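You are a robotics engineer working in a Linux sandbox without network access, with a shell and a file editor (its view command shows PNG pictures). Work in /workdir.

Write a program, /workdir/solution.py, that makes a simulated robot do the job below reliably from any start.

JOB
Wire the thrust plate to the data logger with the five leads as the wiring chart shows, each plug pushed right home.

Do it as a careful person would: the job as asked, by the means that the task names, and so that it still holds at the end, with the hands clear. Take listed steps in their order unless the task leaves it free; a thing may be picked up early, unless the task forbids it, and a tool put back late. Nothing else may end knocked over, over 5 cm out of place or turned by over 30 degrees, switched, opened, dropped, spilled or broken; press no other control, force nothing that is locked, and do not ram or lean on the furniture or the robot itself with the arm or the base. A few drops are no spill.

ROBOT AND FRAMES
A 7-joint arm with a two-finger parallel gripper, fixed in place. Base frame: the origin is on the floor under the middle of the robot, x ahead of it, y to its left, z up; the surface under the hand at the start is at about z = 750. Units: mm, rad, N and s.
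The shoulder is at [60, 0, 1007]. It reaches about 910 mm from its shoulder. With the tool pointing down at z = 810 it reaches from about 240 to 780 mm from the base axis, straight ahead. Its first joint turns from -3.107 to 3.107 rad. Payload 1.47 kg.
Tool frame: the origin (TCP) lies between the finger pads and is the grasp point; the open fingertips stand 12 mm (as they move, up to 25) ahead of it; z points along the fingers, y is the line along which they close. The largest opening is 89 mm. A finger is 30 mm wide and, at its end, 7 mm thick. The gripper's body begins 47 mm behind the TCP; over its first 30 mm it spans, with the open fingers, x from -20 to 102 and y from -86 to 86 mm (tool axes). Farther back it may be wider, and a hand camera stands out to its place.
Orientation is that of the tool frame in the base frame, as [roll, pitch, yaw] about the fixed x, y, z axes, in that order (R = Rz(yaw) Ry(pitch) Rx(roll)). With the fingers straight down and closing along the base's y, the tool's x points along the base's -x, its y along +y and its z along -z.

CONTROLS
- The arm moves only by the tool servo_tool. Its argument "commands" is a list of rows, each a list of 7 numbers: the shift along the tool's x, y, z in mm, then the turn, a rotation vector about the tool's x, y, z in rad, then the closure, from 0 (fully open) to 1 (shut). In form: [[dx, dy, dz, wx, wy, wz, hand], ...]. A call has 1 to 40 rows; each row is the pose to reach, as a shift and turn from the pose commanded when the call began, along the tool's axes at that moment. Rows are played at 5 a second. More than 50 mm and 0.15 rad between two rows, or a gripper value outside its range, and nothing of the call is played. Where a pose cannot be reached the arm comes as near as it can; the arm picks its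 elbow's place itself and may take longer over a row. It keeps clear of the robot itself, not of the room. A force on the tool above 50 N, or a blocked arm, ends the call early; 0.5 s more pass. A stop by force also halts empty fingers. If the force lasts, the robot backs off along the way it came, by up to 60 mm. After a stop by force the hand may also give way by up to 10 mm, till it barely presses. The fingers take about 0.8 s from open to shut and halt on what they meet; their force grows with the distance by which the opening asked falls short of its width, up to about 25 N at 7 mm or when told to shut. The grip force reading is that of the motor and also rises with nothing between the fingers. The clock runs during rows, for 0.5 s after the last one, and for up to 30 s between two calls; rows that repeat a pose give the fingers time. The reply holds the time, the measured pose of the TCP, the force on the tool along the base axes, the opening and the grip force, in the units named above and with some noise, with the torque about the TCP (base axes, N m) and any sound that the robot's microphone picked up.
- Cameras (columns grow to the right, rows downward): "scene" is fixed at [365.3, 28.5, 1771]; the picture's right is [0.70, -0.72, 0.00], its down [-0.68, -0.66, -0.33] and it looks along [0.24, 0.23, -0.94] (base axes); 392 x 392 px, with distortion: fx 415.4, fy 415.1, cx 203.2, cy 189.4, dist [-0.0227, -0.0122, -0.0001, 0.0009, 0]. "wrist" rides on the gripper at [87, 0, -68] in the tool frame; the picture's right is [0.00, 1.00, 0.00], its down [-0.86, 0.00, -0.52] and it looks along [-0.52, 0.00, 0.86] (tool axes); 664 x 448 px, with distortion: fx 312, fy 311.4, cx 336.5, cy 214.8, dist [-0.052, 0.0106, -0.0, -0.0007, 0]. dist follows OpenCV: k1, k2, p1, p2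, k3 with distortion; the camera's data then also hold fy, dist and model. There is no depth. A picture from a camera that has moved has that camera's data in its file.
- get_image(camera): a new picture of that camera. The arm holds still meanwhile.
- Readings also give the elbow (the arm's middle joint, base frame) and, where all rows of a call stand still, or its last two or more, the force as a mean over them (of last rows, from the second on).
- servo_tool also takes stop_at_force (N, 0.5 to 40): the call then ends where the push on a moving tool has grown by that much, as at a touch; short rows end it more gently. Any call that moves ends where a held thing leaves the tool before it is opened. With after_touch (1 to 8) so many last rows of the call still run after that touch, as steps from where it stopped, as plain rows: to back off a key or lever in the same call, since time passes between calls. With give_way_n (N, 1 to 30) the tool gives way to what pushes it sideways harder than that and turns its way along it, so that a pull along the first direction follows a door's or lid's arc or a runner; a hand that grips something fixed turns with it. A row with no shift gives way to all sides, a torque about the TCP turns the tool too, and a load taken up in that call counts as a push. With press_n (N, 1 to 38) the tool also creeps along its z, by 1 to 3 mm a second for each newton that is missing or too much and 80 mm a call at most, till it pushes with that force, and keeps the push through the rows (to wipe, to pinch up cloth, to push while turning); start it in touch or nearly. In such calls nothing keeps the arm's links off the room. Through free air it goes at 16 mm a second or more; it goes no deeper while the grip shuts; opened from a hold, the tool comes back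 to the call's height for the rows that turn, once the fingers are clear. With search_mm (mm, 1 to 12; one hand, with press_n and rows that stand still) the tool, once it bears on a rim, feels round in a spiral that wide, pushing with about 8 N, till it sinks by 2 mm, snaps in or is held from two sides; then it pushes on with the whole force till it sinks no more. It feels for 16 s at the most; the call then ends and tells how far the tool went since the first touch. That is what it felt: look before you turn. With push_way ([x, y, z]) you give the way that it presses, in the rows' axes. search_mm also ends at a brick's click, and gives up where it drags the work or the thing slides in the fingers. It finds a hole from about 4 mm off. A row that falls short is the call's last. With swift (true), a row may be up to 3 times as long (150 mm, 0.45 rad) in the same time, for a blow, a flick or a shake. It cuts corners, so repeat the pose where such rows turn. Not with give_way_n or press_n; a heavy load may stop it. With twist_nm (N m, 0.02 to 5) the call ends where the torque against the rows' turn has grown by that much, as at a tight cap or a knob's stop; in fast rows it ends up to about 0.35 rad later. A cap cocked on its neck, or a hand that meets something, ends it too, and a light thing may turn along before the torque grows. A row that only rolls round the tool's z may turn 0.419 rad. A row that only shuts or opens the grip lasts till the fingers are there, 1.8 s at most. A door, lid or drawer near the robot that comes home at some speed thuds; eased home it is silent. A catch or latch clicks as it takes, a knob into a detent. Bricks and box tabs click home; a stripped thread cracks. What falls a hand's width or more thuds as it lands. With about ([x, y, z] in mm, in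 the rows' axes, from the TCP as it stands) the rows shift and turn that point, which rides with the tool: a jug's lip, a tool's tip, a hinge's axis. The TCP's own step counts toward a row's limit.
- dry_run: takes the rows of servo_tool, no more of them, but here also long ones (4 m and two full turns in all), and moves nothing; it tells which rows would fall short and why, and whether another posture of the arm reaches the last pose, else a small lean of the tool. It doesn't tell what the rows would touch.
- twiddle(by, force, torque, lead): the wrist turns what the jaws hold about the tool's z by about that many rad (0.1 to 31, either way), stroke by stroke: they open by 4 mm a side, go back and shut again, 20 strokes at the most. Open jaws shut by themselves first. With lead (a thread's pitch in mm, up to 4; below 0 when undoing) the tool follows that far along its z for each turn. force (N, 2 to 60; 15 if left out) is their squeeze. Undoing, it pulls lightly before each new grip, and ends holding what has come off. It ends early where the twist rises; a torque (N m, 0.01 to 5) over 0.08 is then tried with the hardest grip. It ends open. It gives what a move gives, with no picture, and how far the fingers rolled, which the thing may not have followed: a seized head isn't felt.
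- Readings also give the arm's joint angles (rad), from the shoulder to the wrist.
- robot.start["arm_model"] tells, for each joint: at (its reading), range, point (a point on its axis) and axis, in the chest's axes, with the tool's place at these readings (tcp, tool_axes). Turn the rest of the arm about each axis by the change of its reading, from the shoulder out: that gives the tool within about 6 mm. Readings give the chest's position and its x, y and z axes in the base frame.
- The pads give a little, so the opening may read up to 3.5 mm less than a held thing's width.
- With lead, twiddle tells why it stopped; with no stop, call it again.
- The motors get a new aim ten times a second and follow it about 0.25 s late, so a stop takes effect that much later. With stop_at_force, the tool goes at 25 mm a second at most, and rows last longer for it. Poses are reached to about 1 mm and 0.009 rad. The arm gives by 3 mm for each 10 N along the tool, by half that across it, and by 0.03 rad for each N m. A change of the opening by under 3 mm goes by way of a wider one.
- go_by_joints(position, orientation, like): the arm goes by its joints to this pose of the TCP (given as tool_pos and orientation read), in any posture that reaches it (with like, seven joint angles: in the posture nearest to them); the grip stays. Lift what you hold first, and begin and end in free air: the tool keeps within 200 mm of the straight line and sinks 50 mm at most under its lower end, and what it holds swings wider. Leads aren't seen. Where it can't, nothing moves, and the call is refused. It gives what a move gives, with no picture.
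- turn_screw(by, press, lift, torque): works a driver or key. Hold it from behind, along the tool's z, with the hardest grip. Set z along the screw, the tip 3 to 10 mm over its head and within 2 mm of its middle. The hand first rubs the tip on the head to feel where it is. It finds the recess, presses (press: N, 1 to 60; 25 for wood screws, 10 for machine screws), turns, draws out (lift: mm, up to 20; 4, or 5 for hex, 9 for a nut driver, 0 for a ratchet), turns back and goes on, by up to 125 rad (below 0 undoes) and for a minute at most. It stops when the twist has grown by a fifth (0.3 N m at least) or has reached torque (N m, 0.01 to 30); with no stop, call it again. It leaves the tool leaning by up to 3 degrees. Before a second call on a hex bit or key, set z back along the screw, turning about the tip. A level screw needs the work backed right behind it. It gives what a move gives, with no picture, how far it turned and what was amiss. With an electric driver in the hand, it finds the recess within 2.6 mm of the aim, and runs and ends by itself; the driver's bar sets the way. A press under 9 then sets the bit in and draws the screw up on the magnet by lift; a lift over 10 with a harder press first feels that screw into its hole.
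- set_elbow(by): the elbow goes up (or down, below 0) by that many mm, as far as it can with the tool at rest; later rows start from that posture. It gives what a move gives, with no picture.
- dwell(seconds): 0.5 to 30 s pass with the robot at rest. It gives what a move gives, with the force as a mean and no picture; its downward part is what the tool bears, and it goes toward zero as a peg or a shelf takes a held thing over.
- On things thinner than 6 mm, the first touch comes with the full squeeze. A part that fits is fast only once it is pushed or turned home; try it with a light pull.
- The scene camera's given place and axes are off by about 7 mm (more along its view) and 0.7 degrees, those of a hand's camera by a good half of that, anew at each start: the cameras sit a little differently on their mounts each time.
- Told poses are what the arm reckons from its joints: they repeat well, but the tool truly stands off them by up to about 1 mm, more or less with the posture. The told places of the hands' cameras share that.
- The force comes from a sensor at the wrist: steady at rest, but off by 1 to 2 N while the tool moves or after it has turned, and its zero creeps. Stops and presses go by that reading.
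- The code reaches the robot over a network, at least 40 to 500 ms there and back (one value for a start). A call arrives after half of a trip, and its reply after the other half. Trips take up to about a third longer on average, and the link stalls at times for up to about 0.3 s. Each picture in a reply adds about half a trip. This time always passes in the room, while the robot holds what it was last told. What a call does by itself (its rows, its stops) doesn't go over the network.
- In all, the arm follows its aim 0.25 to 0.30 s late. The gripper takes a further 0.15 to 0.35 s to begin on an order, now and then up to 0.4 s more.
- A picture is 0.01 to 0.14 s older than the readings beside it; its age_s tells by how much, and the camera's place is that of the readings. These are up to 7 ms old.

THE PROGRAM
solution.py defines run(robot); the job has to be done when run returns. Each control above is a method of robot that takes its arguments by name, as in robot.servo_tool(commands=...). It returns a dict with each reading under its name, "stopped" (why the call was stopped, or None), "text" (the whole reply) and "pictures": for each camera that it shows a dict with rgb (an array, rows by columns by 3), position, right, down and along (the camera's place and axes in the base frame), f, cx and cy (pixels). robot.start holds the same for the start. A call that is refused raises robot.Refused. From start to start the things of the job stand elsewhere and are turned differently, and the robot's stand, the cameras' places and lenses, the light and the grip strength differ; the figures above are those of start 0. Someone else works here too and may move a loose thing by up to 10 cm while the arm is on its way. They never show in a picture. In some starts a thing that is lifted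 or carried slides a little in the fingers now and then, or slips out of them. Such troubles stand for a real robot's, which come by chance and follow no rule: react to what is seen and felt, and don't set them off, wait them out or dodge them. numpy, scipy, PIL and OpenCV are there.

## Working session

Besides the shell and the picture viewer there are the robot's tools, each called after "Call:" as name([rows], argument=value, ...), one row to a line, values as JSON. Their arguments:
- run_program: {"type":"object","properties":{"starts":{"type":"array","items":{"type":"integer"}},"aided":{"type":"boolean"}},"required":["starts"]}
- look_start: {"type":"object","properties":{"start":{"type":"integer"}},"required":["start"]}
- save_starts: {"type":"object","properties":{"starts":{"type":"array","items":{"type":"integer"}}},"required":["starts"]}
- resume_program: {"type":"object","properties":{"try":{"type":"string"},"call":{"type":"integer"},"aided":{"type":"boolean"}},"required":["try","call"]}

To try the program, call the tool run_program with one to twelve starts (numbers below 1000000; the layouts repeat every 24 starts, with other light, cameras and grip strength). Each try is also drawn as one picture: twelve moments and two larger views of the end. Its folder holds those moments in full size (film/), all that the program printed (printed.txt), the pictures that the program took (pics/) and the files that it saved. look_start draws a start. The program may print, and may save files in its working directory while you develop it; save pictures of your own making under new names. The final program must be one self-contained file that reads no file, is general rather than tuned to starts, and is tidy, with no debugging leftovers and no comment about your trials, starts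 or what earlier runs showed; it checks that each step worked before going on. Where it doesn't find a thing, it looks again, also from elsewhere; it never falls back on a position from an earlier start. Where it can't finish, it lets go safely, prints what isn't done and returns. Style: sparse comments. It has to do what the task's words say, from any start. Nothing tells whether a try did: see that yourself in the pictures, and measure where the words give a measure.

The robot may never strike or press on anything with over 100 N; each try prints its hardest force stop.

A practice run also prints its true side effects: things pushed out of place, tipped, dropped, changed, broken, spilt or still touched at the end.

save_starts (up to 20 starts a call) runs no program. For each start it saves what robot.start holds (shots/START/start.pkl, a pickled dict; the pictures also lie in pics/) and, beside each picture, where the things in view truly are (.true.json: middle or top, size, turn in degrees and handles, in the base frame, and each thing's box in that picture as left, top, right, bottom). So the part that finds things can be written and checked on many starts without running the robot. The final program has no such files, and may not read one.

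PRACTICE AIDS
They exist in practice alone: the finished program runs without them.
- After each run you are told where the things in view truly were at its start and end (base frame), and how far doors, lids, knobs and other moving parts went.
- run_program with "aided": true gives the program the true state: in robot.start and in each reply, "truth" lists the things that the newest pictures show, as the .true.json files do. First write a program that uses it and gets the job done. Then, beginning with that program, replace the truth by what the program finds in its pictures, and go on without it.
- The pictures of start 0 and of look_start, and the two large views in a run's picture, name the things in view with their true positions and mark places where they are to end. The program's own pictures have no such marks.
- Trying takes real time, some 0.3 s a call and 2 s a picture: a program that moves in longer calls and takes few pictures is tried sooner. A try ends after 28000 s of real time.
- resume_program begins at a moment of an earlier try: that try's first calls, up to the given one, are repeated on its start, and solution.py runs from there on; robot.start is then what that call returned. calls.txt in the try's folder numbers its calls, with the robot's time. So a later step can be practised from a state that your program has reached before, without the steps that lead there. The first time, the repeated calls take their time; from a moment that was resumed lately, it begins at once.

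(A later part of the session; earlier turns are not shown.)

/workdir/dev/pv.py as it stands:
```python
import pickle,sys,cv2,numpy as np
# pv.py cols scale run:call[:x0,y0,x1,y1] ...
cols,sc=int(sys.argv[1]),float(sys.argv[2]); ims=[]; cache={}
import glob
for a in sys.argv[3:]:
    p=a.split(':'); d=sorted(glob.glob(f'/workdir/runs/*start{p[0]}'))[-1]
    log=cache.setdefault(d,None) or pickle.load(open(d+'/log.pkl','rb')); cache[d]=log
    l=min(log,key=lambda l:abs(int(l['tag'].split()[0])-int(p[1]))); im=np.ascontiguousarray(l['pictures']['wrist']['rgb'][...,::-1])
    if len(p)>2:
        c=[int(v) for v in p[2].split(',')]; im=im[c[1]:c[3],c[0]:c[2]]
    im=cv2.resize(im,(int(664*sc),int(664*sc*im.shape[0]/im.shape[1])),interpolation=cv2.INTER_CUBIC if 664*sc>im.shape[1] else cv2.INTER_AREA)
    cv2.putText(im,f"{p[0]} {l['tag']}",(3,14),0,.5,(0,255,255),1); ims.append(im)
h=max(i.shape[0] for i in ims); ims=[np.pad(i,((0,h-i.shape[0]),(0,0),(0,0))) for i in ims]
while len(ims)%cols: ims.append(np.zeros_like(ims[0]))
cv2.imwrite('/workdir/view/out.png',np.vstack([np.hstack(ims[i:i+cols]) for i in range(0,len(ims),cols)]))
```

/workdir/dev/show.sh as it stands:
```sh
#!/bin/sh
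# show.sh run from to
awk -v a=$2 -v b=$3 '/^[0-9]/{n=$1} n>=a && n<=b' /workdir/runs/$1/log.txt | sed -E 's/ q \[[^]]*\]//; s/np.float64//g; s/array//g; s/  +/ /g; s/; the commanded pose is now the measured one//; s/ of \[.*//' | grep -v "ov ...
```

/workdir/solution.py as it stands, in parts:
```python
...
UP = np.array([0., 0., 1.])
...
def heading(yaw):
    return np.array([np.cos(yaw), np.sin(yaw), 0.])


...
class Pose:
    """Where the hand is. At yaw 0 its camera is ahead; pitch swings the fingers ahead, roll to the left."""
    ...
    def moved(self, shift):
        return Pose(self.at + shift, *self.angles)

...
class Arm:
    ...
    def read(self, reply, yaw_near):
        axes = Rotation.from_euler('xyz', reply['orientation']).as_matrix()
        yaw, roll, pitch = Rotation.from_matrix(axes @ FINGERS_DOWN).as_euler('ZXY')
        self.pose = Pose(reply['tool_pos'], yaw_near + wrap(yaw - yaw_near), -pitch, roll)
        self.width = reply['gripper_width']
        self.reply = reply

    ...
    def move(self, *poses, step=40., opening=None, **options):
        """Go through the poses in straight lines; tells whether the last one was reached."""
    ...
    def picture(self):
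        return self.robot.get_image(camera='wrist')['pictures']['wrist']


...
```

View /workdir/view/out.png

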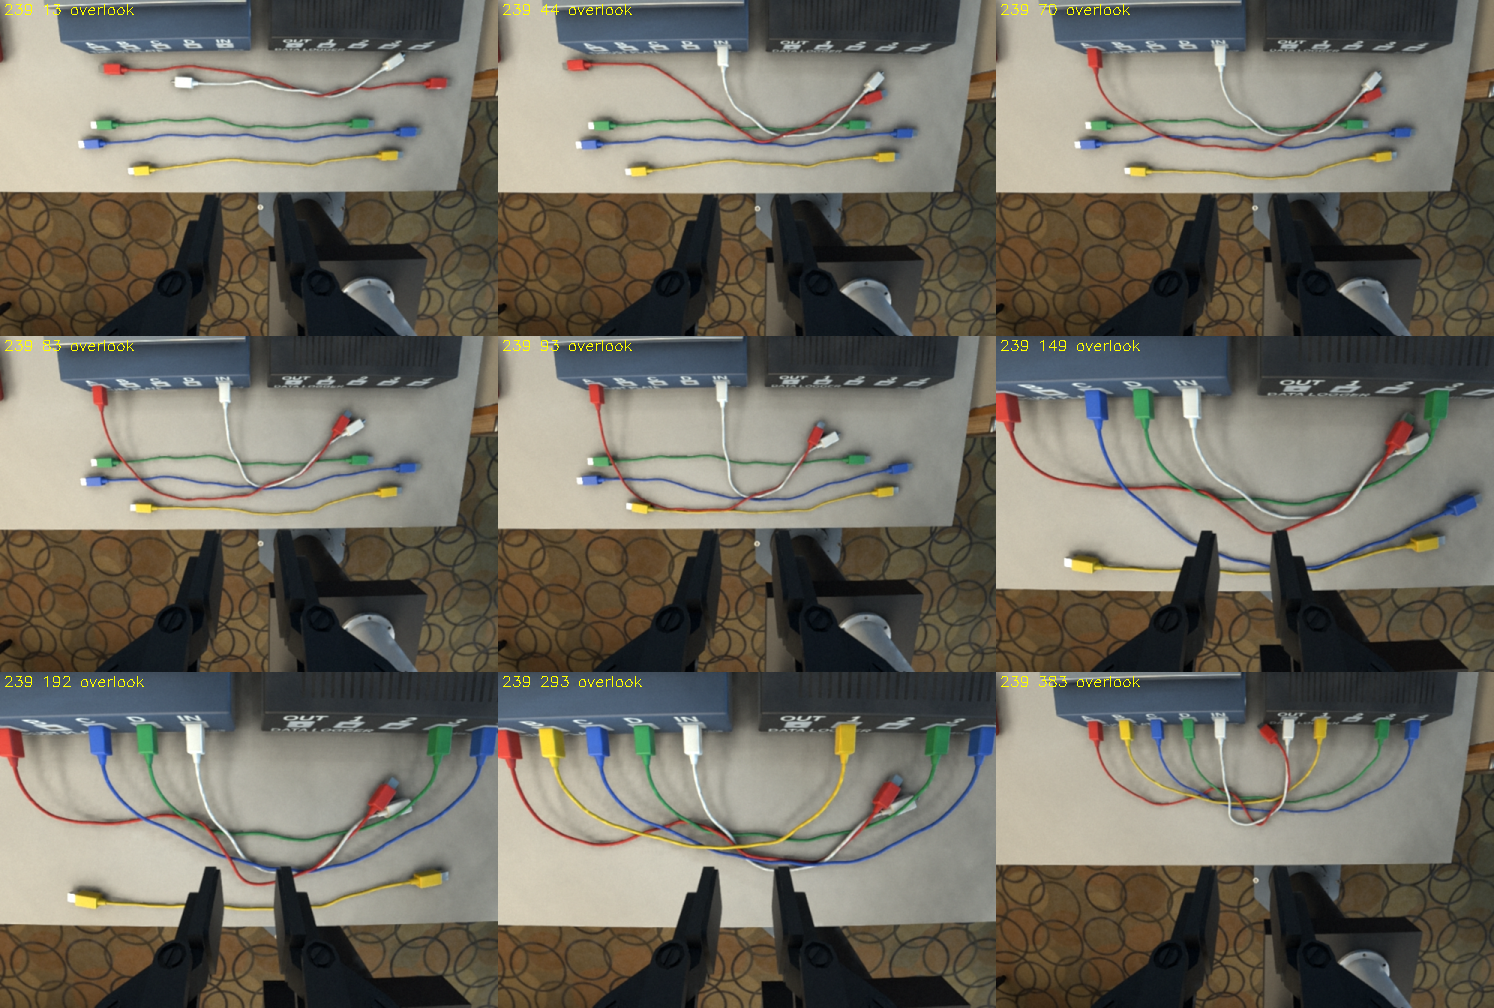

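```bash
cd /workdir && python3 dev/pv.py 3 .75 243:13 243:29 243:59 243:73 243:95 243:100 243:110 243:248 243:266; dev/show.sh 019_start243 93 126 210
```

```text
93 take_stock>overlook PIC 25
 STOCK {('red', -1): (0.0), ('white', 1): (0.8), ('red', 1): (-0.1)} [('yellow', 0.9), ('yellow', 0.9), ('green', 0.97), ('green', 0.95), ('blue', 0.95), ('blue', 0.93), ('white', 0.91)]
 CHOOSE ('white', -1) drag [509. 4.9 757.5] -37.0
95 drag>look_at PIC 26
 PINCH [450.5 58.4 775.5] [-50.3 0. 0. ] stripe 0.96 [454. 52.3 753. ]
96 descend>move t 215.3 [448.5 57.8 870.2] [-50.4 -0.1 0.2] F [-0.2 -0.1 -0.2] w 18.0 
97 descend>move t 220.0 [450.8 57.6 778.9] [-50.5 0.1 -0.4] F [ 0.2 -0.2 2.3] w 18.0 stopped in row 20: the force on the tool changed by as much as was asked; the commanded pose now lies on the row's line, as f
98 rise>move t 221.6 [450.2 57.2 874.9] [-50.5 0. -0.3] F [-0.1 0.1 -0.2] w 18.0 
100 take_stock>overlook PIC 27
 STOCK {('red', 1): (0.0), ('red', -1): (0.6), ('white', 1): (-0.0)} [('yellow', 0.88), ('yellow', 0.87), ('green', 0.97), ('green', 0.94), ('blue', 0.93), ('blue', 0.9), ('white', 0.82)]
 CHOOSE ('white', -1) drag [509.9 1.3 757.5] -37.0
102 drag>look_at PIC 28
 PINCH [457.1 46.9 775.5] [-48.5 0. 0. ] stripe 0.95 [453.9 53.4 753. ]
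103 descend>move t 234.5 [458.7 47.9 870.1] [-48.3 0.1 0.4] F [ 0. -0.1 -0.2] w 18.0 
104 descend>move t 239.1 [458.2 48.6 778.5] [-48.3 -0.2 -0.1] F [-0.3 -0.1 2. ] w 18.0 stopped in row 20: the force on the tool changed by as much as was asked; the commanded pose now lies on the row's line, as
105 drag>grip t 240.7 [457.9 48.6 778.5] [-48.3 -0.3 -0.1] F [-1.2 0.1 0.1] w 4.1 
NOTE cable w4.1
106 drag>move t 242.9 [451.5 61.4 788.2] [-48.4 0.3 0.3] F [ 1.9 -1.2 0.2] w 4.1 stopped in row 7: the force on the tool changed by as much as was asked; the commanded pose now lies on the row's line, as far al
107 drag>grip t 244.3 [451.1 61.4 788. ] [-48.4 0.3 0.3] F [ 0.1 -0.1 -0.1] w 18.0 
108 rise>move t 245.9 [451.3 60.8 875.4] [-48.4 0.3 0.4] F [0.2 0.1 0.1] w 18.0 
110 take_stock>overlook PIC 29
 STOCK {('red', 1): (-0.8), ('red', -1): (0.5), ('white', 1): (0.0)} [('yellow', 0.88), ('yellow', 0.87), ('green', 0.98), ('green', 0.94), ('blue', 0.92), ('blue', 0.9), ('white', 0.89)]
 CHOOSE ('white', -1) drag [496.6 6.5 757.5] -45.0
112 drag>look_at PIC 30
 PINCH [386.7 213.9 775.5] [-108.4 0. 0. ] stripe 0.92 [388. 211.8 753. ]
113 descend>move t 259.1 [387.7 213.2 870.1] [-108.6 -0. -0. ] F [0.3 0. 0.2] w 18.0 
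114 descend>move t 263.7 [388.7 214.4 778.7] [-108.5 -0.2 0. ] F [-0.4 -0.4 2.7] w 18.0 stopped in row 20: the force on the tool changed by as much as was asked; the commanded pose now lies on the row's line, a
115 drag>grip t 265.3 [389. 214.5 778.3] [-108.6 -0.2 0. ] F [1.2 0.6 1.6] w 2.9 
NOTE cable w2.9
116 drag>move t 267.6 [385.4 230.1 787.6] [-109. -0.5 0.4] F [2.9 0.1 0.1] w 2.9 stopped in row 8: the force on the tool changed by as much as was asked; the commanded pose now lies on the row's line, as far al
117 drag>grip t 269.0 [384.2 230.2 786.4] [-109. -0.5 0.4] F [-0.1 0. 0. ] w 18.0 
118 rise>move t 270.6 [384.6 229.4 875.4] [-109. -0.6 0.4] F [-0.3 0.1 -0.1] w 18.0 
120 take_stock>overlook PIC 31
122 take_stock>overlook PIC 32
124 overlook>jump go_by_joints REFUSED it found no way there; nothing moved
125 take_stock>overlook PIC 33
 STOCK {('red', -1): (0.6), ('white', 1): (0.0), ('red', 1): (-0.9)} [('yellow', 0.9), ('yellow', 0.9), ('green', 0.98), ('green', 0.95), ('blue', 0.95), ('blue', 0.92), ('white', 0.87)]
 CHOOSE ('blue', -1) connect [393. -98.6 757.5] -89.0
```

View /workdir/view/out.png

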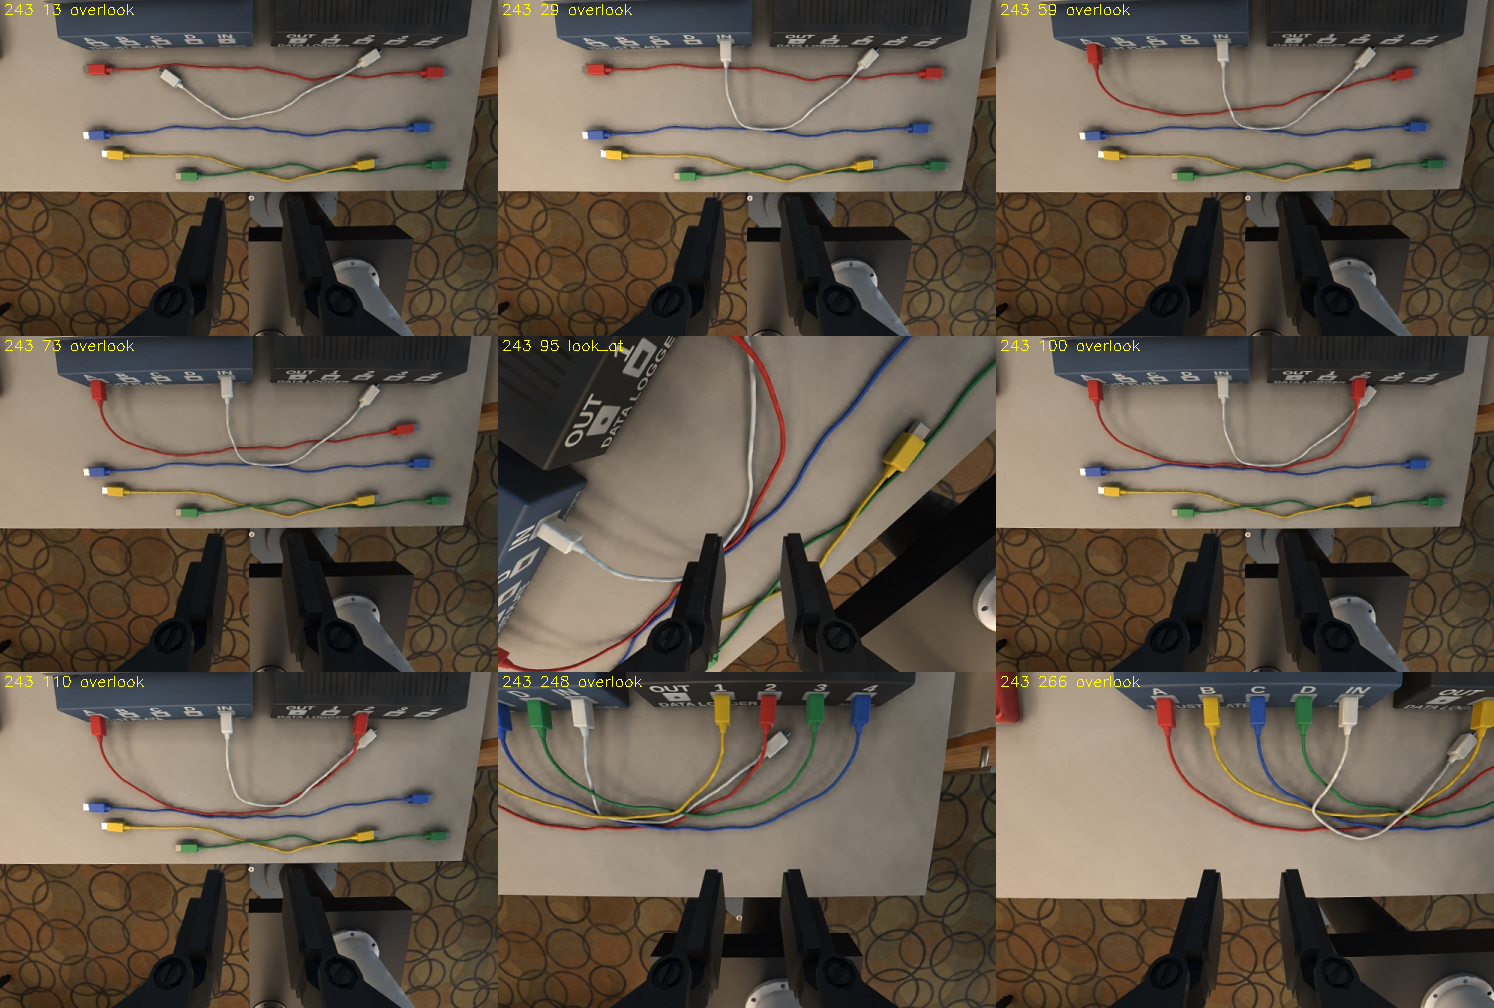

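```bash
cd /workdir && python3 dev/pv.py 3 .75 256:13 256:41 256:54 256:56 256:151 256:196 256:233 256:271 256:310; dev/show.sh 019_start256 54 62 200; grep -n "CHOOSE" runs/019_start243/log.txt | head -6 | sed 's/np.float64//g' | cut -c1-220;  grep -n "CHOOSE" runs/019_start239/log.txt | head -6 | sed 's/np.float64//g' | cut -c1-220
```

```text
54 take_stock>overlook PIC 15
 STOCK {('white', -1): (0.0)} [('red', 0.94), ('red', 0.91), ('yellow', 0.89), ('yellow', 0.86), ('green', 0.97), ('green', 0.94), ('blue', 0.91), ('blue', 0.88), ('white', 0.95)]
 CHOOSE ('white', 1) drag [567.3 485.2 757.5] 58.0
56 drag>look_at PIC 16
 PINCH [480.3 358.8 775.5] [42.3 0. 0. ] stripe 0.87 [480.3 357.9 753. ]
57 descend>move t 152.0 [480.7 359.1 870.1] [42.4 0.2 -0.2] F [ 0.9 -0.8 -0.2] w 17.5 
58 descend>move t 157.0 [480.8 358.4 779.2] [42.4 0.1 0.2] F [-0.4 -0.2 1.5] w 17.5 stopped in row 20: the force on the tool changed by as much as was asked; the commanded pose now lies on the row's l
59 rise>move t 158.8 [480.6 358.4 874.6] [42.4 0. 0.2] F [-0.1 0.1 -0.2] w 17.5 
61 take_stock>overlook PIC 17
 STOCK {('white', -1): (0.0)} [('red', 0.95), ('red', 0.92), ('yellow', 0.89), ('yellow', 0.86), ('green', 0.96), ('green', 0.95), ('blue', 0.92), ('blue', 0.89), ('white', 0.97)]
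 CHOOSE ('white', 1) drag [567.1 485.4 757.5] 58.0
14:  CHOOSE ('white', 1) connect [478.8 348.5 757.5] 53.0 of [(('white', 1), (2.9)), (('red', 1), (4.4)), (('red', -1), (4.5)), (('white', -1), (4.8))]
34:  CHOOSE ('red', 1) connect [495.9 475.  757.5] 88.0 of [(('red', 1), (4.4)), (('red', -1), (4.6)), (('white', -1), (4.8)), (('blue', 1), (7.2))]
51:  CHOOSE ('red', 1) connect [444.5 464.9 757.5] 92.0 of [(('red', 1), (3.1)), (('red', -1), (4.5)), (('white', -1), (4.8)), (('blue', 1), (7.2))]
71:  CHOOSE ('red', -1) connect [483.9 -65.1 757.5] -80.0 of [(('red', -1), (2.5)), (('white', -1), (4.8)), (('blue', 1), (7.2)), (('yellow', 1), (8.2))]
88:  CHOOSE ('red', -1) connect [452.5 -63.  757.5] -81.0 of [(('red', -1), (4.6)), (('white', -1), (4.8)), (('blue', 1), (7.2)), (('yellow', 1), (8.2))]
112:  CHOOSE ('white', -1) drag [509.    4.9 757.5] -37.0 of [(('white', -1), (4.9)), (('blue', -1), (6.6)), (('blue', 1), (7.1)), (('yellow', 1), (8.2))]
14:  CHOOSE ('white', 1) connect [528.2 376.3 757.5] 85.0 of [(('white', 1), (-5.4)), (('red', 1), (4.2)), (('red', -1), (4.6)), (('yellow', -1), (8.5))]
30:  CHOOSE ('white', 1) connect [496.4 373.9 757.5] 97.0 of [(('white', 1), (-9.1)), (('red', 1), (4.2)), (('red', -1), (4.6)), (('yellow', -1), (8.5))]
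52:  CHOOSE ('red', 1) drag [562.3 563.8 757.5] 91.0 of [(('red', 1), (4.8)), (('green', 1), (5.9)), (('red', -1), (6.1)), (('blue', 1), (8.3))]
66:  CHOOSE ('red', 1) connect [539.4 496.8 757.5] 53.0 of [(('red', 1), (4.2)), (('white', -1), (6.0)), (('red', -1), (6.0)), (('green', 1), (6.1))]
86:  CHOOSE ('red', -1) connect [508.4  28.2 757.5] -65.0 of [(('red', -1), (4.0)), (('white', -1), (6.0)), (('green', 1), (6.1)), (('blue', 1), (8.4))]
102:  CHOOSE ('red', -1) drag [518.   95.8 757.5] -32.0 of [(('red', -1), (3.6)), (('green', 1), (6.2)), (('white', -1), (6.8)), (('blue', -1), (7.0))]
```

View /workdir/view/out.png

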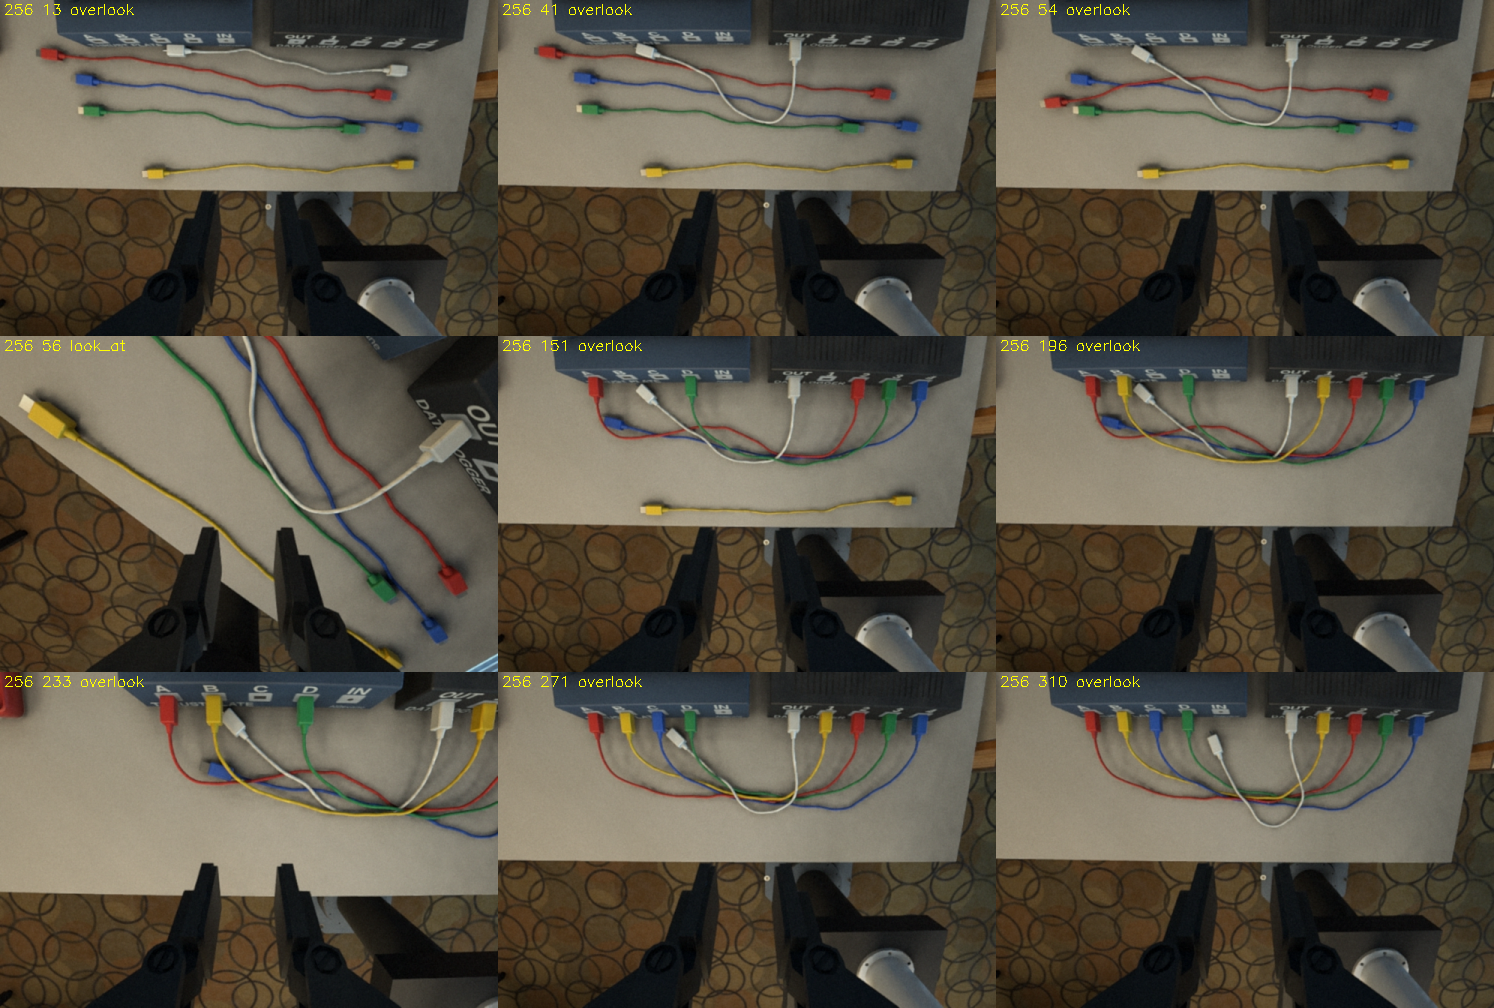

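```bash
cd /workdir && cat > dev/x_shed.py <<'E'

def _run(robot):
    arm = Arm.__new__(Arm); arm.robot, arm.opening = robot, 0
    arm.read(robot.start, -1.)
    pose = arm.pose; back = heading(pose.angles[0])
    arm.picture()
    for up, ret, pitch in ((25, 15, .3), (50, 30, .55), (80, 45, .6)):
        arm.move(Pose(pose.at + up * UP - ret * back, pose.angles[0], pose.angles[1] + pitch, pose.angles[2]), step=15.)
        arm.picture()
    arm.move(pose.moved(50 * UP - 30 * back), step=15.)
    arm.picture()
    arm.move(pose.moved(- 30 * back), step=15.)
    arm.picture()
E
cat src/*.py dev/wrap.py dev/x_shed.py > solution.py
```

```text
(no output)
```

Call:
resume_program(try="019_start239", call=76)

```text
start 239: the program ran to its end; ended at 208 s after 11 calls; force stops 0; side effects: red lead b is still touched; picture: runs/020_start239/film.png
truly, at the start (base frame, mm): white lead middle [521.0, 181.0, 755.0]; white plug middle [528.0, 372.0, 757.0], turned 176.0 degrees; white plug middle [564.0, 4.0, 758.0], turned 34.0 degrees; red lead middle [533.0, 208.0, 753.0]; red plug middle [553.0, 499.0, 757.0], turned 177.0 degrees; red plug middle [528.0, -83.0, 757.0], turned 1.0 degrees; green lead middle [455.0, 290.0, 753.0]; green plug middle [455.0, 525.0, 757.0], turned 180.0 degrees; green plug middle [455.0, 56.0, 757.0], turned 0.0 degrees; blue lead middle [431.0, 259.0, 753.0]; blue plug middle [420.0, 553.0, 757.0], turned -178.0 degrees; blue plug middle [441.0, -35.0, 757.0], turned 2.0 degrees; yellow lead middle [383.0, 229.0, 753.0]; yellow plug middle [369.0, 463.0, 757.0], turned -177.0 degrees; yellow plug middle [396.0, -5.0, 757.0], turned 3.0 degrees; mug middle [640.0, -320.0, 972.0], turned -120.0 degrees
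truly, at the end (base frame, mm): white lead middle [465.0, 200.0, 760.0]; white plug middle [567.0, 296.0, 784.0], turned 90.0 degrees; white plug middle [522.0, 46.0, 757.0], turned 36.0 degrees; red lead middle [442.0, 312.0, 764.0]; red plug middle [568.0, 504.0, 785.0], turned 90.0 degrees; red plug middle [495.0, 54.0, 806.0], turned 23.0 degrees; green lead middle [455.0, 290.0, 753.0]; green plug middle [455.0, 525.0, 757.0], turned 180.0 degrees; green plug middle [455.0, 56.0, 757.0], turned 0.0 degrees; blue lead middle [427.0, 256.0, 753.0]; blue plug middle [421.0, 550.0, 757.0], turned -179.0 degrees; blue plug middle [441.0, -36.0, 757.0], turned 2.0 degrees; yellow lead middle [366.0, 226.0, 753.0]; yellow plug middle [369.0, 460.0, 757.0], turned 177.0 degrees; yellow plug middle [396.0, -5.0, 757.0], turned 7.0 degrees; mug middle [640.0, -320.0, 972.0], turned -120.0 degrees
```

```bash
cd /workdir && wc -l src/*.py && cat src/a_head.py src/e_arm.py
```

```text
  117 src/a_head.py
  124 src/b_sockets.py
   85 src/c_chart.py
  122 src/d_plugs.py
  114 src/e_arm.py
  144 src/f_plan.py
  390 src/g_job.py
 1096 total
"""Wire the thrust plate to the data logger as the wiring chart shows."""
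from collections import Counter
from functools import cached_property, lru_cache
from itertools import combinations, product

import cv2
import numpy as np
from scipy import ndimage
from scipy.optimize import least_squares
from scipy.spatial.transform import Rotation

UP = np.array([0., 0., 1.])
TABLE = 750.
SOCKET_LEVEL, SOCKET_PITCH = TABLE + 34., 52.
SOCKET_NAMES = {1: ('IN', 'D', 'C', 'B', 'A'), -1: ('OUT', '1', '2', '3', '4')}
PLUG_LENGTH, PLUG_WIDTH, PLUG_HEIGHT = 29., 17., 15.
TIP_LENGTH = 13.
PLUG_LEVEL = TABLE + PLUG_HEIGHT / 2
TINTS = {'red': (1.26, .37, .37), 'yellow': (1.38, 1.2, .36), 'green': (.34, .93, .6), 'blue': (.32, .6, 1.27)}
FINGERS_DOWN = np.diag([1., -1., -1.])
WIDEST, OPENING, PINCH_OPENING, FINGERTIP = 88.9, 27., 18., 24.7
CAMERA = np.array([87., 0., -68.])
PATIENCE = 10


def heading(yaw):
    return np.array([np.cos(yaw), np.sin(yaw), 0.])


def wrap(angle):
    return (angle + np.pi) % (2 * np.pi) - np.pi


def grid(half_u, half_v, step):
    return np.meshgrid(np.arange(-half_u, half_u + step / 2, step), np.arange(-half_v, half_v + step / 2, step))


def patch(centre, along, across, half_u, half_v, step):
    u, v = grid(half_u, half_v, step)
    return centre + u[..., None] * along + v[..., None] * across


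def soft_inside(distance, blur):
    return np.clip(.5 - distance / blur, 0, 1).astype(np.float32)


def box_distance(points, half_sizes):
    excess = np.abs(points) - half_sizes
    return np.linalg.norm(np.maximum(excess, 0), axis=-1) + np.minimum(excess.max(-1), 0)


def peaks(image, size, floor):
    """Column and row of the local maxima above floor, the highest first."""
    rows, cols = np.nonzero((image == ndimage.maximum_filter(image, size)) & (image > floor))
    return np.c_[cols, rows][np.argsort(-image[rows, cols])]


def vertex(line, k):
    if not 0 < k < len(line) - 1:
        return k
    return k + .5 * (line[k - 1] - line[k + 1]) / min(line[k - 1] - 2 * line[k] + line[k + 1], -1e-9)


class View:
    """A picture with its camera; mount corrects the camera's told pose."""

    def __init__(self, picture, mount=np.zeros(6)):
        self.rgb = np.asarray(picture['rgb'])
        u, _, vt = np.linalg.svd(np.array([picture[k] for k in ('right', 'down', 'along')], float).T)
        axes = u @ vt
        self.at = np.array(picture['position'], float) + axes @ mount[:3]
        self.axes = axes @ Rotation.from_rotvec(mount[3:]).as_matrix()
        self.K = np.array([[picture['f'], 0, picture['cx']],
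                           [0, picture.get('fy', picture['f']), picture['cy']], [0, 0, 1.]])
        self.dist = np.array(picture.get('dist', np.zeros(5)), float)

    @cached_property
    def grey(self):
        return self.rgb.astype(np.float32).mean(2)

    def project(self, points):
        q = (np.asarray(points, float) - self.at) @ self.axes
        depth = np.maximum(q[..., 2], 1e-3)
        x, y = np.clip(q[..., 0] / depth, -1.6, 1.6), np.clip(q[..., 1] / depth, -1.6, 1.6)
        k1, k2, p1, p2, k3 = self.dist
        r2 = x * x + y * y
        k = 1 + r2 * (k1 + r2 * (k2 + r2 * k3))
        return np.stack([self.K[0, 0] * (x * k + 2 * p1 * x * y + p2 * (r2 + 2 * x * x)) + self.K[0, 2],
                         self.K[1, 1] * (y * k + p1 * (r2 + 2 * y * y) + 2 * p2 * x * y) + self.K[1, 2]], -1)

    def shows(self, points):
        pixels = self.project(points)
        return ((pixels >= 0) & (pixels <= np.array(self.rgb.shape[1::-1]) - 1)).all(-1)

    def rays(self, pixels):
        pixels = np.asarray(pixels, float)
        flat = cv2.undistortPoints(pixels.reshape(-1, 1, 2), self.K, self.dist).reshape(pixels.shape)
        return np.concatenate([flat, np.ones_like(flat[..., :1])], -1) @ self.axes.T

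    def at_height(self, pixels, z):
        rays = self.rays(pixels)
        return self.at + rays * ((z - self.at[2]) / np.minimum(rays[..., 2], -1e-3))[..., None]

    def sample(self, image, points):
        """The image's values at a 2-D array of points."""
        return cv2.remap(image, self.project(points).astype(np.float32), None, cv2.INTER_LINEAR)

    def match(self, image, pattern, centre, along, across, reach, step):
        """How well a flat pattern shows within reach of centre, and where."""
        half_v, half_u = (np.array(pattern.shape) - 1) * step / 2
        if not self.shows(patch(centre, along * half_u, across * half_v, 1, 1, 2)).all():
            return -1., centre
        values = self.sample(image, patch(centre, along, across, half_u + reach, half_v + reach, step))
        score = cv2.matchTemplate(values, pattern, cv2.TM_CCOEFF_NORMED)
        row, col = np.unravel_index(score.argmax(), score.shape)
        return float(score[row, col]), (centre + along * (vertex(score[row], col) * step - reach)
                                        + across * (vertex(score[:, col], row) * step - reach))


# Arm

class Pose:
    """Where the hand is. At yaw 0 its camera is ahead; pitch swings the fingers ahead, roll to the left."""

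    def __init__(self, at, yaw, pitch=0., roll=0.):
        self.at, self.angles = np.array(at, float), np.array([yaw, pitch, roll], float)
        self.axes = Rotation.from_euler('ZXY', [yaw, roll, -pitch]).as_matrix() @ FINGERS_DOWN

    def moved(self, shift):
        return Pose(self.at + shift, *self.angles)

    def at_level(self, z):
        return Pose([*self.at[:2], z], *self.angles)

    def carrying(self, offset, place):
        """The same orientation, with the tool's point offset at place."""
        return Pose(place - self.axes @ offset, *self.angles)


class Arm:
    def __init__(self, robot):
        self.robot, self.opening = robot, WIDEST
        joints = robot.start['joint angles']
        self.read(robot.start, joints[0] + joints[2] - joints[6])
        self.shoulder = (np.array(robot.start['chest position'], float)
                         + np.array(robot.start['arm_model']['point'][1]) @ np.array(robot.start['chest axes']))

    def read(self, reply, yaw_near):
        axes = Rotation.from_euler('xyz', reply['orientation']).as_matrix()
        yaw, roll, pitch = Rotation.from_matrix(axes @ FINGERS_DOWN).as_euler('ZXY')
        self.pose = Pose(reply['tool_pos'], yaw_near + wrap(yaw - yaw_near), -pitch, roll)
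        self.width = reply['gripper_width']
        self.reply = reply

    def row(self, pose):
        return [*((pose.at - self.pose.at) @ self.pose.axes),
                *Rotation.from_matrix(self.pose.axes.T @ pose.axes).as_rotvec(), 1 - self.opening / WIDEST]

    def path(self, poses, step):
        steps, last = [], self.pose
        for pose in poses:
            shift, swing = pose.at - last.at, pose.angles - last.angles
            count = int(max(np.linalg.norm(shift) / step, np.linalg.norm(swing) / .11)) + 1
            steps += [Pose(last.at + shift * k / count, *(last.angles + swing * k / count)) for k in range(1, count + 1)]
            last = pose
        return steps

    def play(self, steps, **options):
        rows = [[float(v) for v in self.row(pose)] for pose in steps]
        self.read(self.robot.servo_tool(commands=rows, **options), steps[len(steps) // 2].angles[0])
        return self.reply

    def move(self, *poses, step=40., opening=None, **options):
        """Go through the poses in straight lines; tells whether the last one was reached."""
        self.opening = self.opening if opening is None else opening
        steps = self.path(poses, step)
        while steps:
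            count = 1
            while count < min(len(steps), 38) and np.linalg.norm(steps[count].angles - self.pose.angles) < 2.4:
                count += 1
            part, steps = steps[:count], steps[count:]
            if self.play(part + part[-1:], **options)['stopped'] or not self.near(part[-1], 8., .08):
                return False
        return self.near(poses[-1], 3., .04)

    def near(self, pose, distance, angle):
        return (np.linalg.norm(pose.at - self.pose.at) < distance
                and np.linalg.norm(pose.angles - self.pose.angles) < angle)

    def bearing(self, at):
        return np.arctan2(at[1] - self.shoulder[1], at[0] - self.shoulder[0])

    def within_turn(self, at, yaw):
        """The same heading, counted the way round that the wrist can turn."""
        return self.bearing(at) + wrap(yaw - self.bearing(at))

    def stretch(self, pose):
        """By how much the wrist would lie beyond the arm's reach."""
        wrist = pose.at - 247 * pose.axes[:, 2] - self.shoulder
        along = wrist @ pose.axes[:, 2]
        return float(np.hypot(along, np.sqrt(max(wrist @ wrist - along ** 2, 0)) - 76)) - 645

    def swivelled(self):
        return abs(self.reply['joint angles'][0] - self.bearing(self.pose.at)) > .4

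    def jump(self, pose):
        """Reach a pose in free air with the elbow up, a posture that leaves all joints room to turn."""
        bearing = self.bearing(pose.at)
        try:
            self.read(self.robot.go_by_joints(
                position=pose.at.tolist(), orientation=Rotation.from_matrix(pose.axes).as_euler('xyz').tolist(),
                like=[float(v) for v in (bearing, 0, 0, 1.6, 0, 1.5, bearing - pose.angles[0])]), pose.angles[0])
        except self.robot.Refused:
            pass
        return self.near(pose, 3., .04) or self.move(pose)

    def grip(self, opening):
        self.opening = opening
        self.play([self.pose] * 2)
        if opening > self.width + 3:
            self.play([self.pose] * 3)

    def push(self, way, force, **options):
        """Press along way and leave no strain behind; tells whether something clicked."""
        replies = [self.play([self.pose] * 2, press_n=force, push_way=(way @ self.pose.axes).tolist(), **options)]
        if not self.reply['stopped']:
            replies.append(self.play([self.pose] * 5, give_way_n=1.5))
        return any('snap' in str(reply.get('heard')) for reply in replies)

    def picture(self):
        return self.robot.get_image(camera='wrist')['pictures']['wrist']
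```

```bash
cd /workdir && cat src/f_plan.py
```

```text
# Grasps

@lru_cache
def hand_points(opening):
    """Points on the fingers, their links and the camera, in the tool's axes."""
    points = [(x, y, z) for x in (30, 66, 102) for y in (-45, 0, 45) for z in (-47, -62, -77)]
    for back in range(0, 100, 4):
        outer = (np.interp(back, [0, 8, 42, 48, 60, 72, 100], [20.5, 27.5, 27.5, 34.5, 53.5, 62.5, 71.5])
                 + (opening - OPENING) * (.5 if back < 50 else .2))
        points += [(x * (15 if back < 42 else 20), way * y, FINGERTIP - back)
                   for x in (-1, -.5, 0, .5, 1) for way in (-1, 1) for y in (opening / 2, outer)]
    return np.array(points)


def clearance(pose, opening, things):
    points = pose.at + hand_points(opening) @ pose.axes.T
    near = [thing for thing in things if isinstance(thing, Bench) or np.linalg.norm(thing.at - pose.at) < 110]
    return min([float(thing.distance(points).min()) for thing in near], default=50.)


class Grasp:
    """A pose that takes a plug; nose is the front of the plug's body in the tool's axes once it is held."""

    def __init__(self, pose, opening, plug):
        self.pose, self.opening, self.cost = pose, opening, 0.
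        self.upright = pose.angles[2] == 0
        self.nose = (plug.at + plug.along * PLUG_LENGTH / 2 - pose.at) @ pose.axes * [1, 0, 1]

    def placing(self, plug):
        """The pose that brings the held plug to where the given one is."""
        return Pose(plug.at, plug.yaw, *self.pose.angles[1:]).carrying(self.nose, plug.at + plug.along * PLUG_LENGTH / 2)


def straddle(plug, yaw, pitch, roll, height):
    """The pose with the fingers beside the plug's body, the middle of their ends at that height."""
    ahead = min(12, 8 + 12 * np.sin(pitch)) - 15 * np.cos(pitch)
    return Pose(plug.at, yaw, pitch, roll).carrying([0, 0, FINGERTIP], np.r_[(plug.at + ahead * plug.along)[:2], height])


def lowest_height(view, plug, pose, opening):
    """How low the fingers' ends may go over the table and the cables, and how much cable lies under them."""
    x, y = np.meshgrid(np.linspace(-16, 16, 17), np.outer([-1, 1], np.linspace(PLUG_WIDTH / 2 + 1, opening / 2 + 8, 9)))
    ends = x[..., None] * pose.axes[:, 0] + y[..., None] * pose.axes[:, 1]
    under = (pose.at + FINGERTIP * pose.axes[:, 2] + ends) * [1, 1, 0] + (TABLE + 3) * UP
    cable = view.others(plug.colour, under)
    return TABLE + float(np.max(np.where(cable, 4.3, 1.7) - ends[..., 2])), float(cable.mean())


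def pad_area(pitch, bite):
    """How much of a plug's side the pad covers, when the middle of its end is bite below the plug's top."""
    along = np.linspace(-15, 15, 31) * np.cos(pitch)
    on_body = np.abs(along + min(12, 8 + 12 * np.sin(pitch)) - 15 * np.cos(pitch)) < PLUG_LENGTH / 2
    return float((np.clip(bite - along * np.tan(pitch), 0, PLUG_HEIGHT) * on_body).sum() * np.cos(pitch))


def plan_grasp(arm, view, bench, plug, home, neighbours, lean_cost=np.inf):
    """The best grasp of a lying plug, or None. An upright one reaches the socket; a leaning one holds the plug askew."""
    yaw, best = arm.within_turn(plug.at, plug.yaw), None
    away = np.sign(plug.across @ bench.inward) or 1.
    for lean, pitch, opening in product((0, .08, .13, .18, .25, .31), (.17, .04, .3, .38, .45, .53, .6), (OPENING, 23)):
        cost = (lean and lean_cost + 9 * lean ** 2) + 1.5 * abs(pitch - .17) + .6 * (opening < OPENING)
        if cost >= (best.cost if best else np.inf):
            continue
        height, cable = lowest_height(view, plug, straddle(plug, yaw, pitch, lean * away, TABLE), opening)
        grasp = Grasp(straddle(plug, yaw, pitch, lean * away, height), opening, plug)
        poses = [grasp.pose] + [grasp.placing(home)] * int(grasp.upright)
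        area = pad_area(pitch, TABLE + PLUG_HEIGHT - height - np.sin(lean) * PLUG_WIDTH / 2)
        stretch = max(arm.stretch(pose) for pose in poses)
        fixed = [clearance(pose, opening, [bench]) for pose in poses]
        loose = clearance(grasp.pose, opening, neighbours)
        if area > (90 if grasp.upright else 60) and stretch < -3 and min(fixed) > 1.3 and loose > -1.5:
            grasp.cost = (cost + 250 / area + 3 * cable + 4 * np.exp(-fixed[0] / 3) + 2 * np.exp(-loose / 3)
                          + 2 * np.exp(stretch / 10))
            best = grasp if not best or grasp.cost < best.cost else best
    return best


def crowding(arm, view, bench, plug, neighbours):
    """How awkward a place would be for a lying plug."""
    pose = straddle(plug, plug.yaw, .25, 0, TABLE + 4)
    cables = view.others(plug.colour, patch(plug.at - 5 * UP, plug.along, plug.across, 26, 20, 2.))
    outside = max(bench.depth(plug.at) - 185, abs(bench.side(plug.at)) - 320, arm.stretch(pose) + 15, 0)
    return (12 * cables.mean() + 20 * cables[6:-6].mean() + outside / 4
            + 10 * np.exp(-max(clearance(pose, OPENING, [bench, *neighbours]), -5) / 6))


def free_place(arm, view, bench, plug, grasp, home, neighbours):
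    """A place nearby to lay a held plug, with no pull on its lead, from where it can be taken squarely."""
    def cost(place):
        pose = grasp.placing(place)
        return (crowding(arm, view, bench, place, neighbours) + np.linalg.norm(place.at - plug.at) / 40
                + 10 * np.exp(-clearance(pose, OPENING, [bench, *neighbours]) / 3) + max(arm.stretch(pose) + 5, 0))

    places = sorted((Plug(plug.colour, plug.at - back * plug.along + aside * plug.across, plug.yaw)
                     for aside in range(-100, 101, 10) for back in abs(aside) / 4 + np.array([0, 15, 30, 50])), key=cost)
    return next((place for place in places[:20] if plan_grasp(arm, view, bench, place, home, neighbours)), places[0])


def covered(view, plug, homes):
    """Whether another cable lies across the plug, or hangs from a socket over the place of the fingers."""
    if .07 < view.others(plug.colour, patch(plug.at + 7 * UP, plug.along, plug.across, 12, 6, 1.)).mean() < .6:
        return True
    around = patch(plug.at - 5 * plug.along + 12 * UP, plug.along, plug.across, 15, 19, 1.)
    for home in homes:
        raised = np.linalg.norm(around - home.at, axis=-1) < 75
        if home.colour != plug.colour and (raised & (view.sample(view.maps[home.colour], around) > .75)).sum() > 25:
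            return True
    return False


def plan_pinch(arm, view, bench, plug, neighbours):
    """The pose that takes the plug's cable at the nearest free stretch, or None."""
    points, seen = view.trace(plug, 260)
    for k in range(2, len(points) - 3):
        if seen[max(k - 6, 0):k + 1].max() < .3:
            break
        along = points[k - 2] - points[k + 2]
        yaw = np.arctan2(along[1], along[0])
        pose = Pose(np.r_[points[k, :2], TABLE + FINGERTIP + .8], arm.within_turn(points[k], yaw))
        under = patch(points[k], heading(yaw), heading(yaw + np.pi / 2), 17, 12, 1.)
        if (seen[k - 2:k + 3].min() > .4 and view.others(plug.colour, under).mean() < .02 and arm.stretch(pose) < -8
                and clearance(pose, PINCH_OPENING, [bench, plug, *neighbours]) > 2):
            return pose
    return None


def plan_pull(arm, view, bench, plug, pinch, neighbours):
    """Where to draw a pinched cable so that its plug, trailing behind, ends in a free place."""
    span = (plug.at - pinch.at) * [1, 1, 0]

    def cost(goal):
        trail = (plug.at - goal.at) * [1, 1, 0]
        yaw = np.arctan2(trail[1], trail[0])
        drawn = np.linalg.norm(trail) - np.linalg.norm(span)
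        place = Plug(plug.colour, plug.at - drawn * heading(yaw), yaw)
        outside = max(bench.depth(goal.at) - 200, arm.stretch(goal) + 8, 45 - drawn, 0,
                      5 - clearance(goal, PINCH_OPENING, [bench, *neighbours]))
        return crowding(arm, view, bench, place, neighbours) + np.linalg.norm(goal.at - pinch.at) / 40 + outside

    away = np.arctan2(-span[1], -span[0])
    return min((pinch.moved(length * heading(away + turn)) for length in (50, 70, 90, 110)
                for turn in np.linspace(-1, 1, 11)), key=cost)
```

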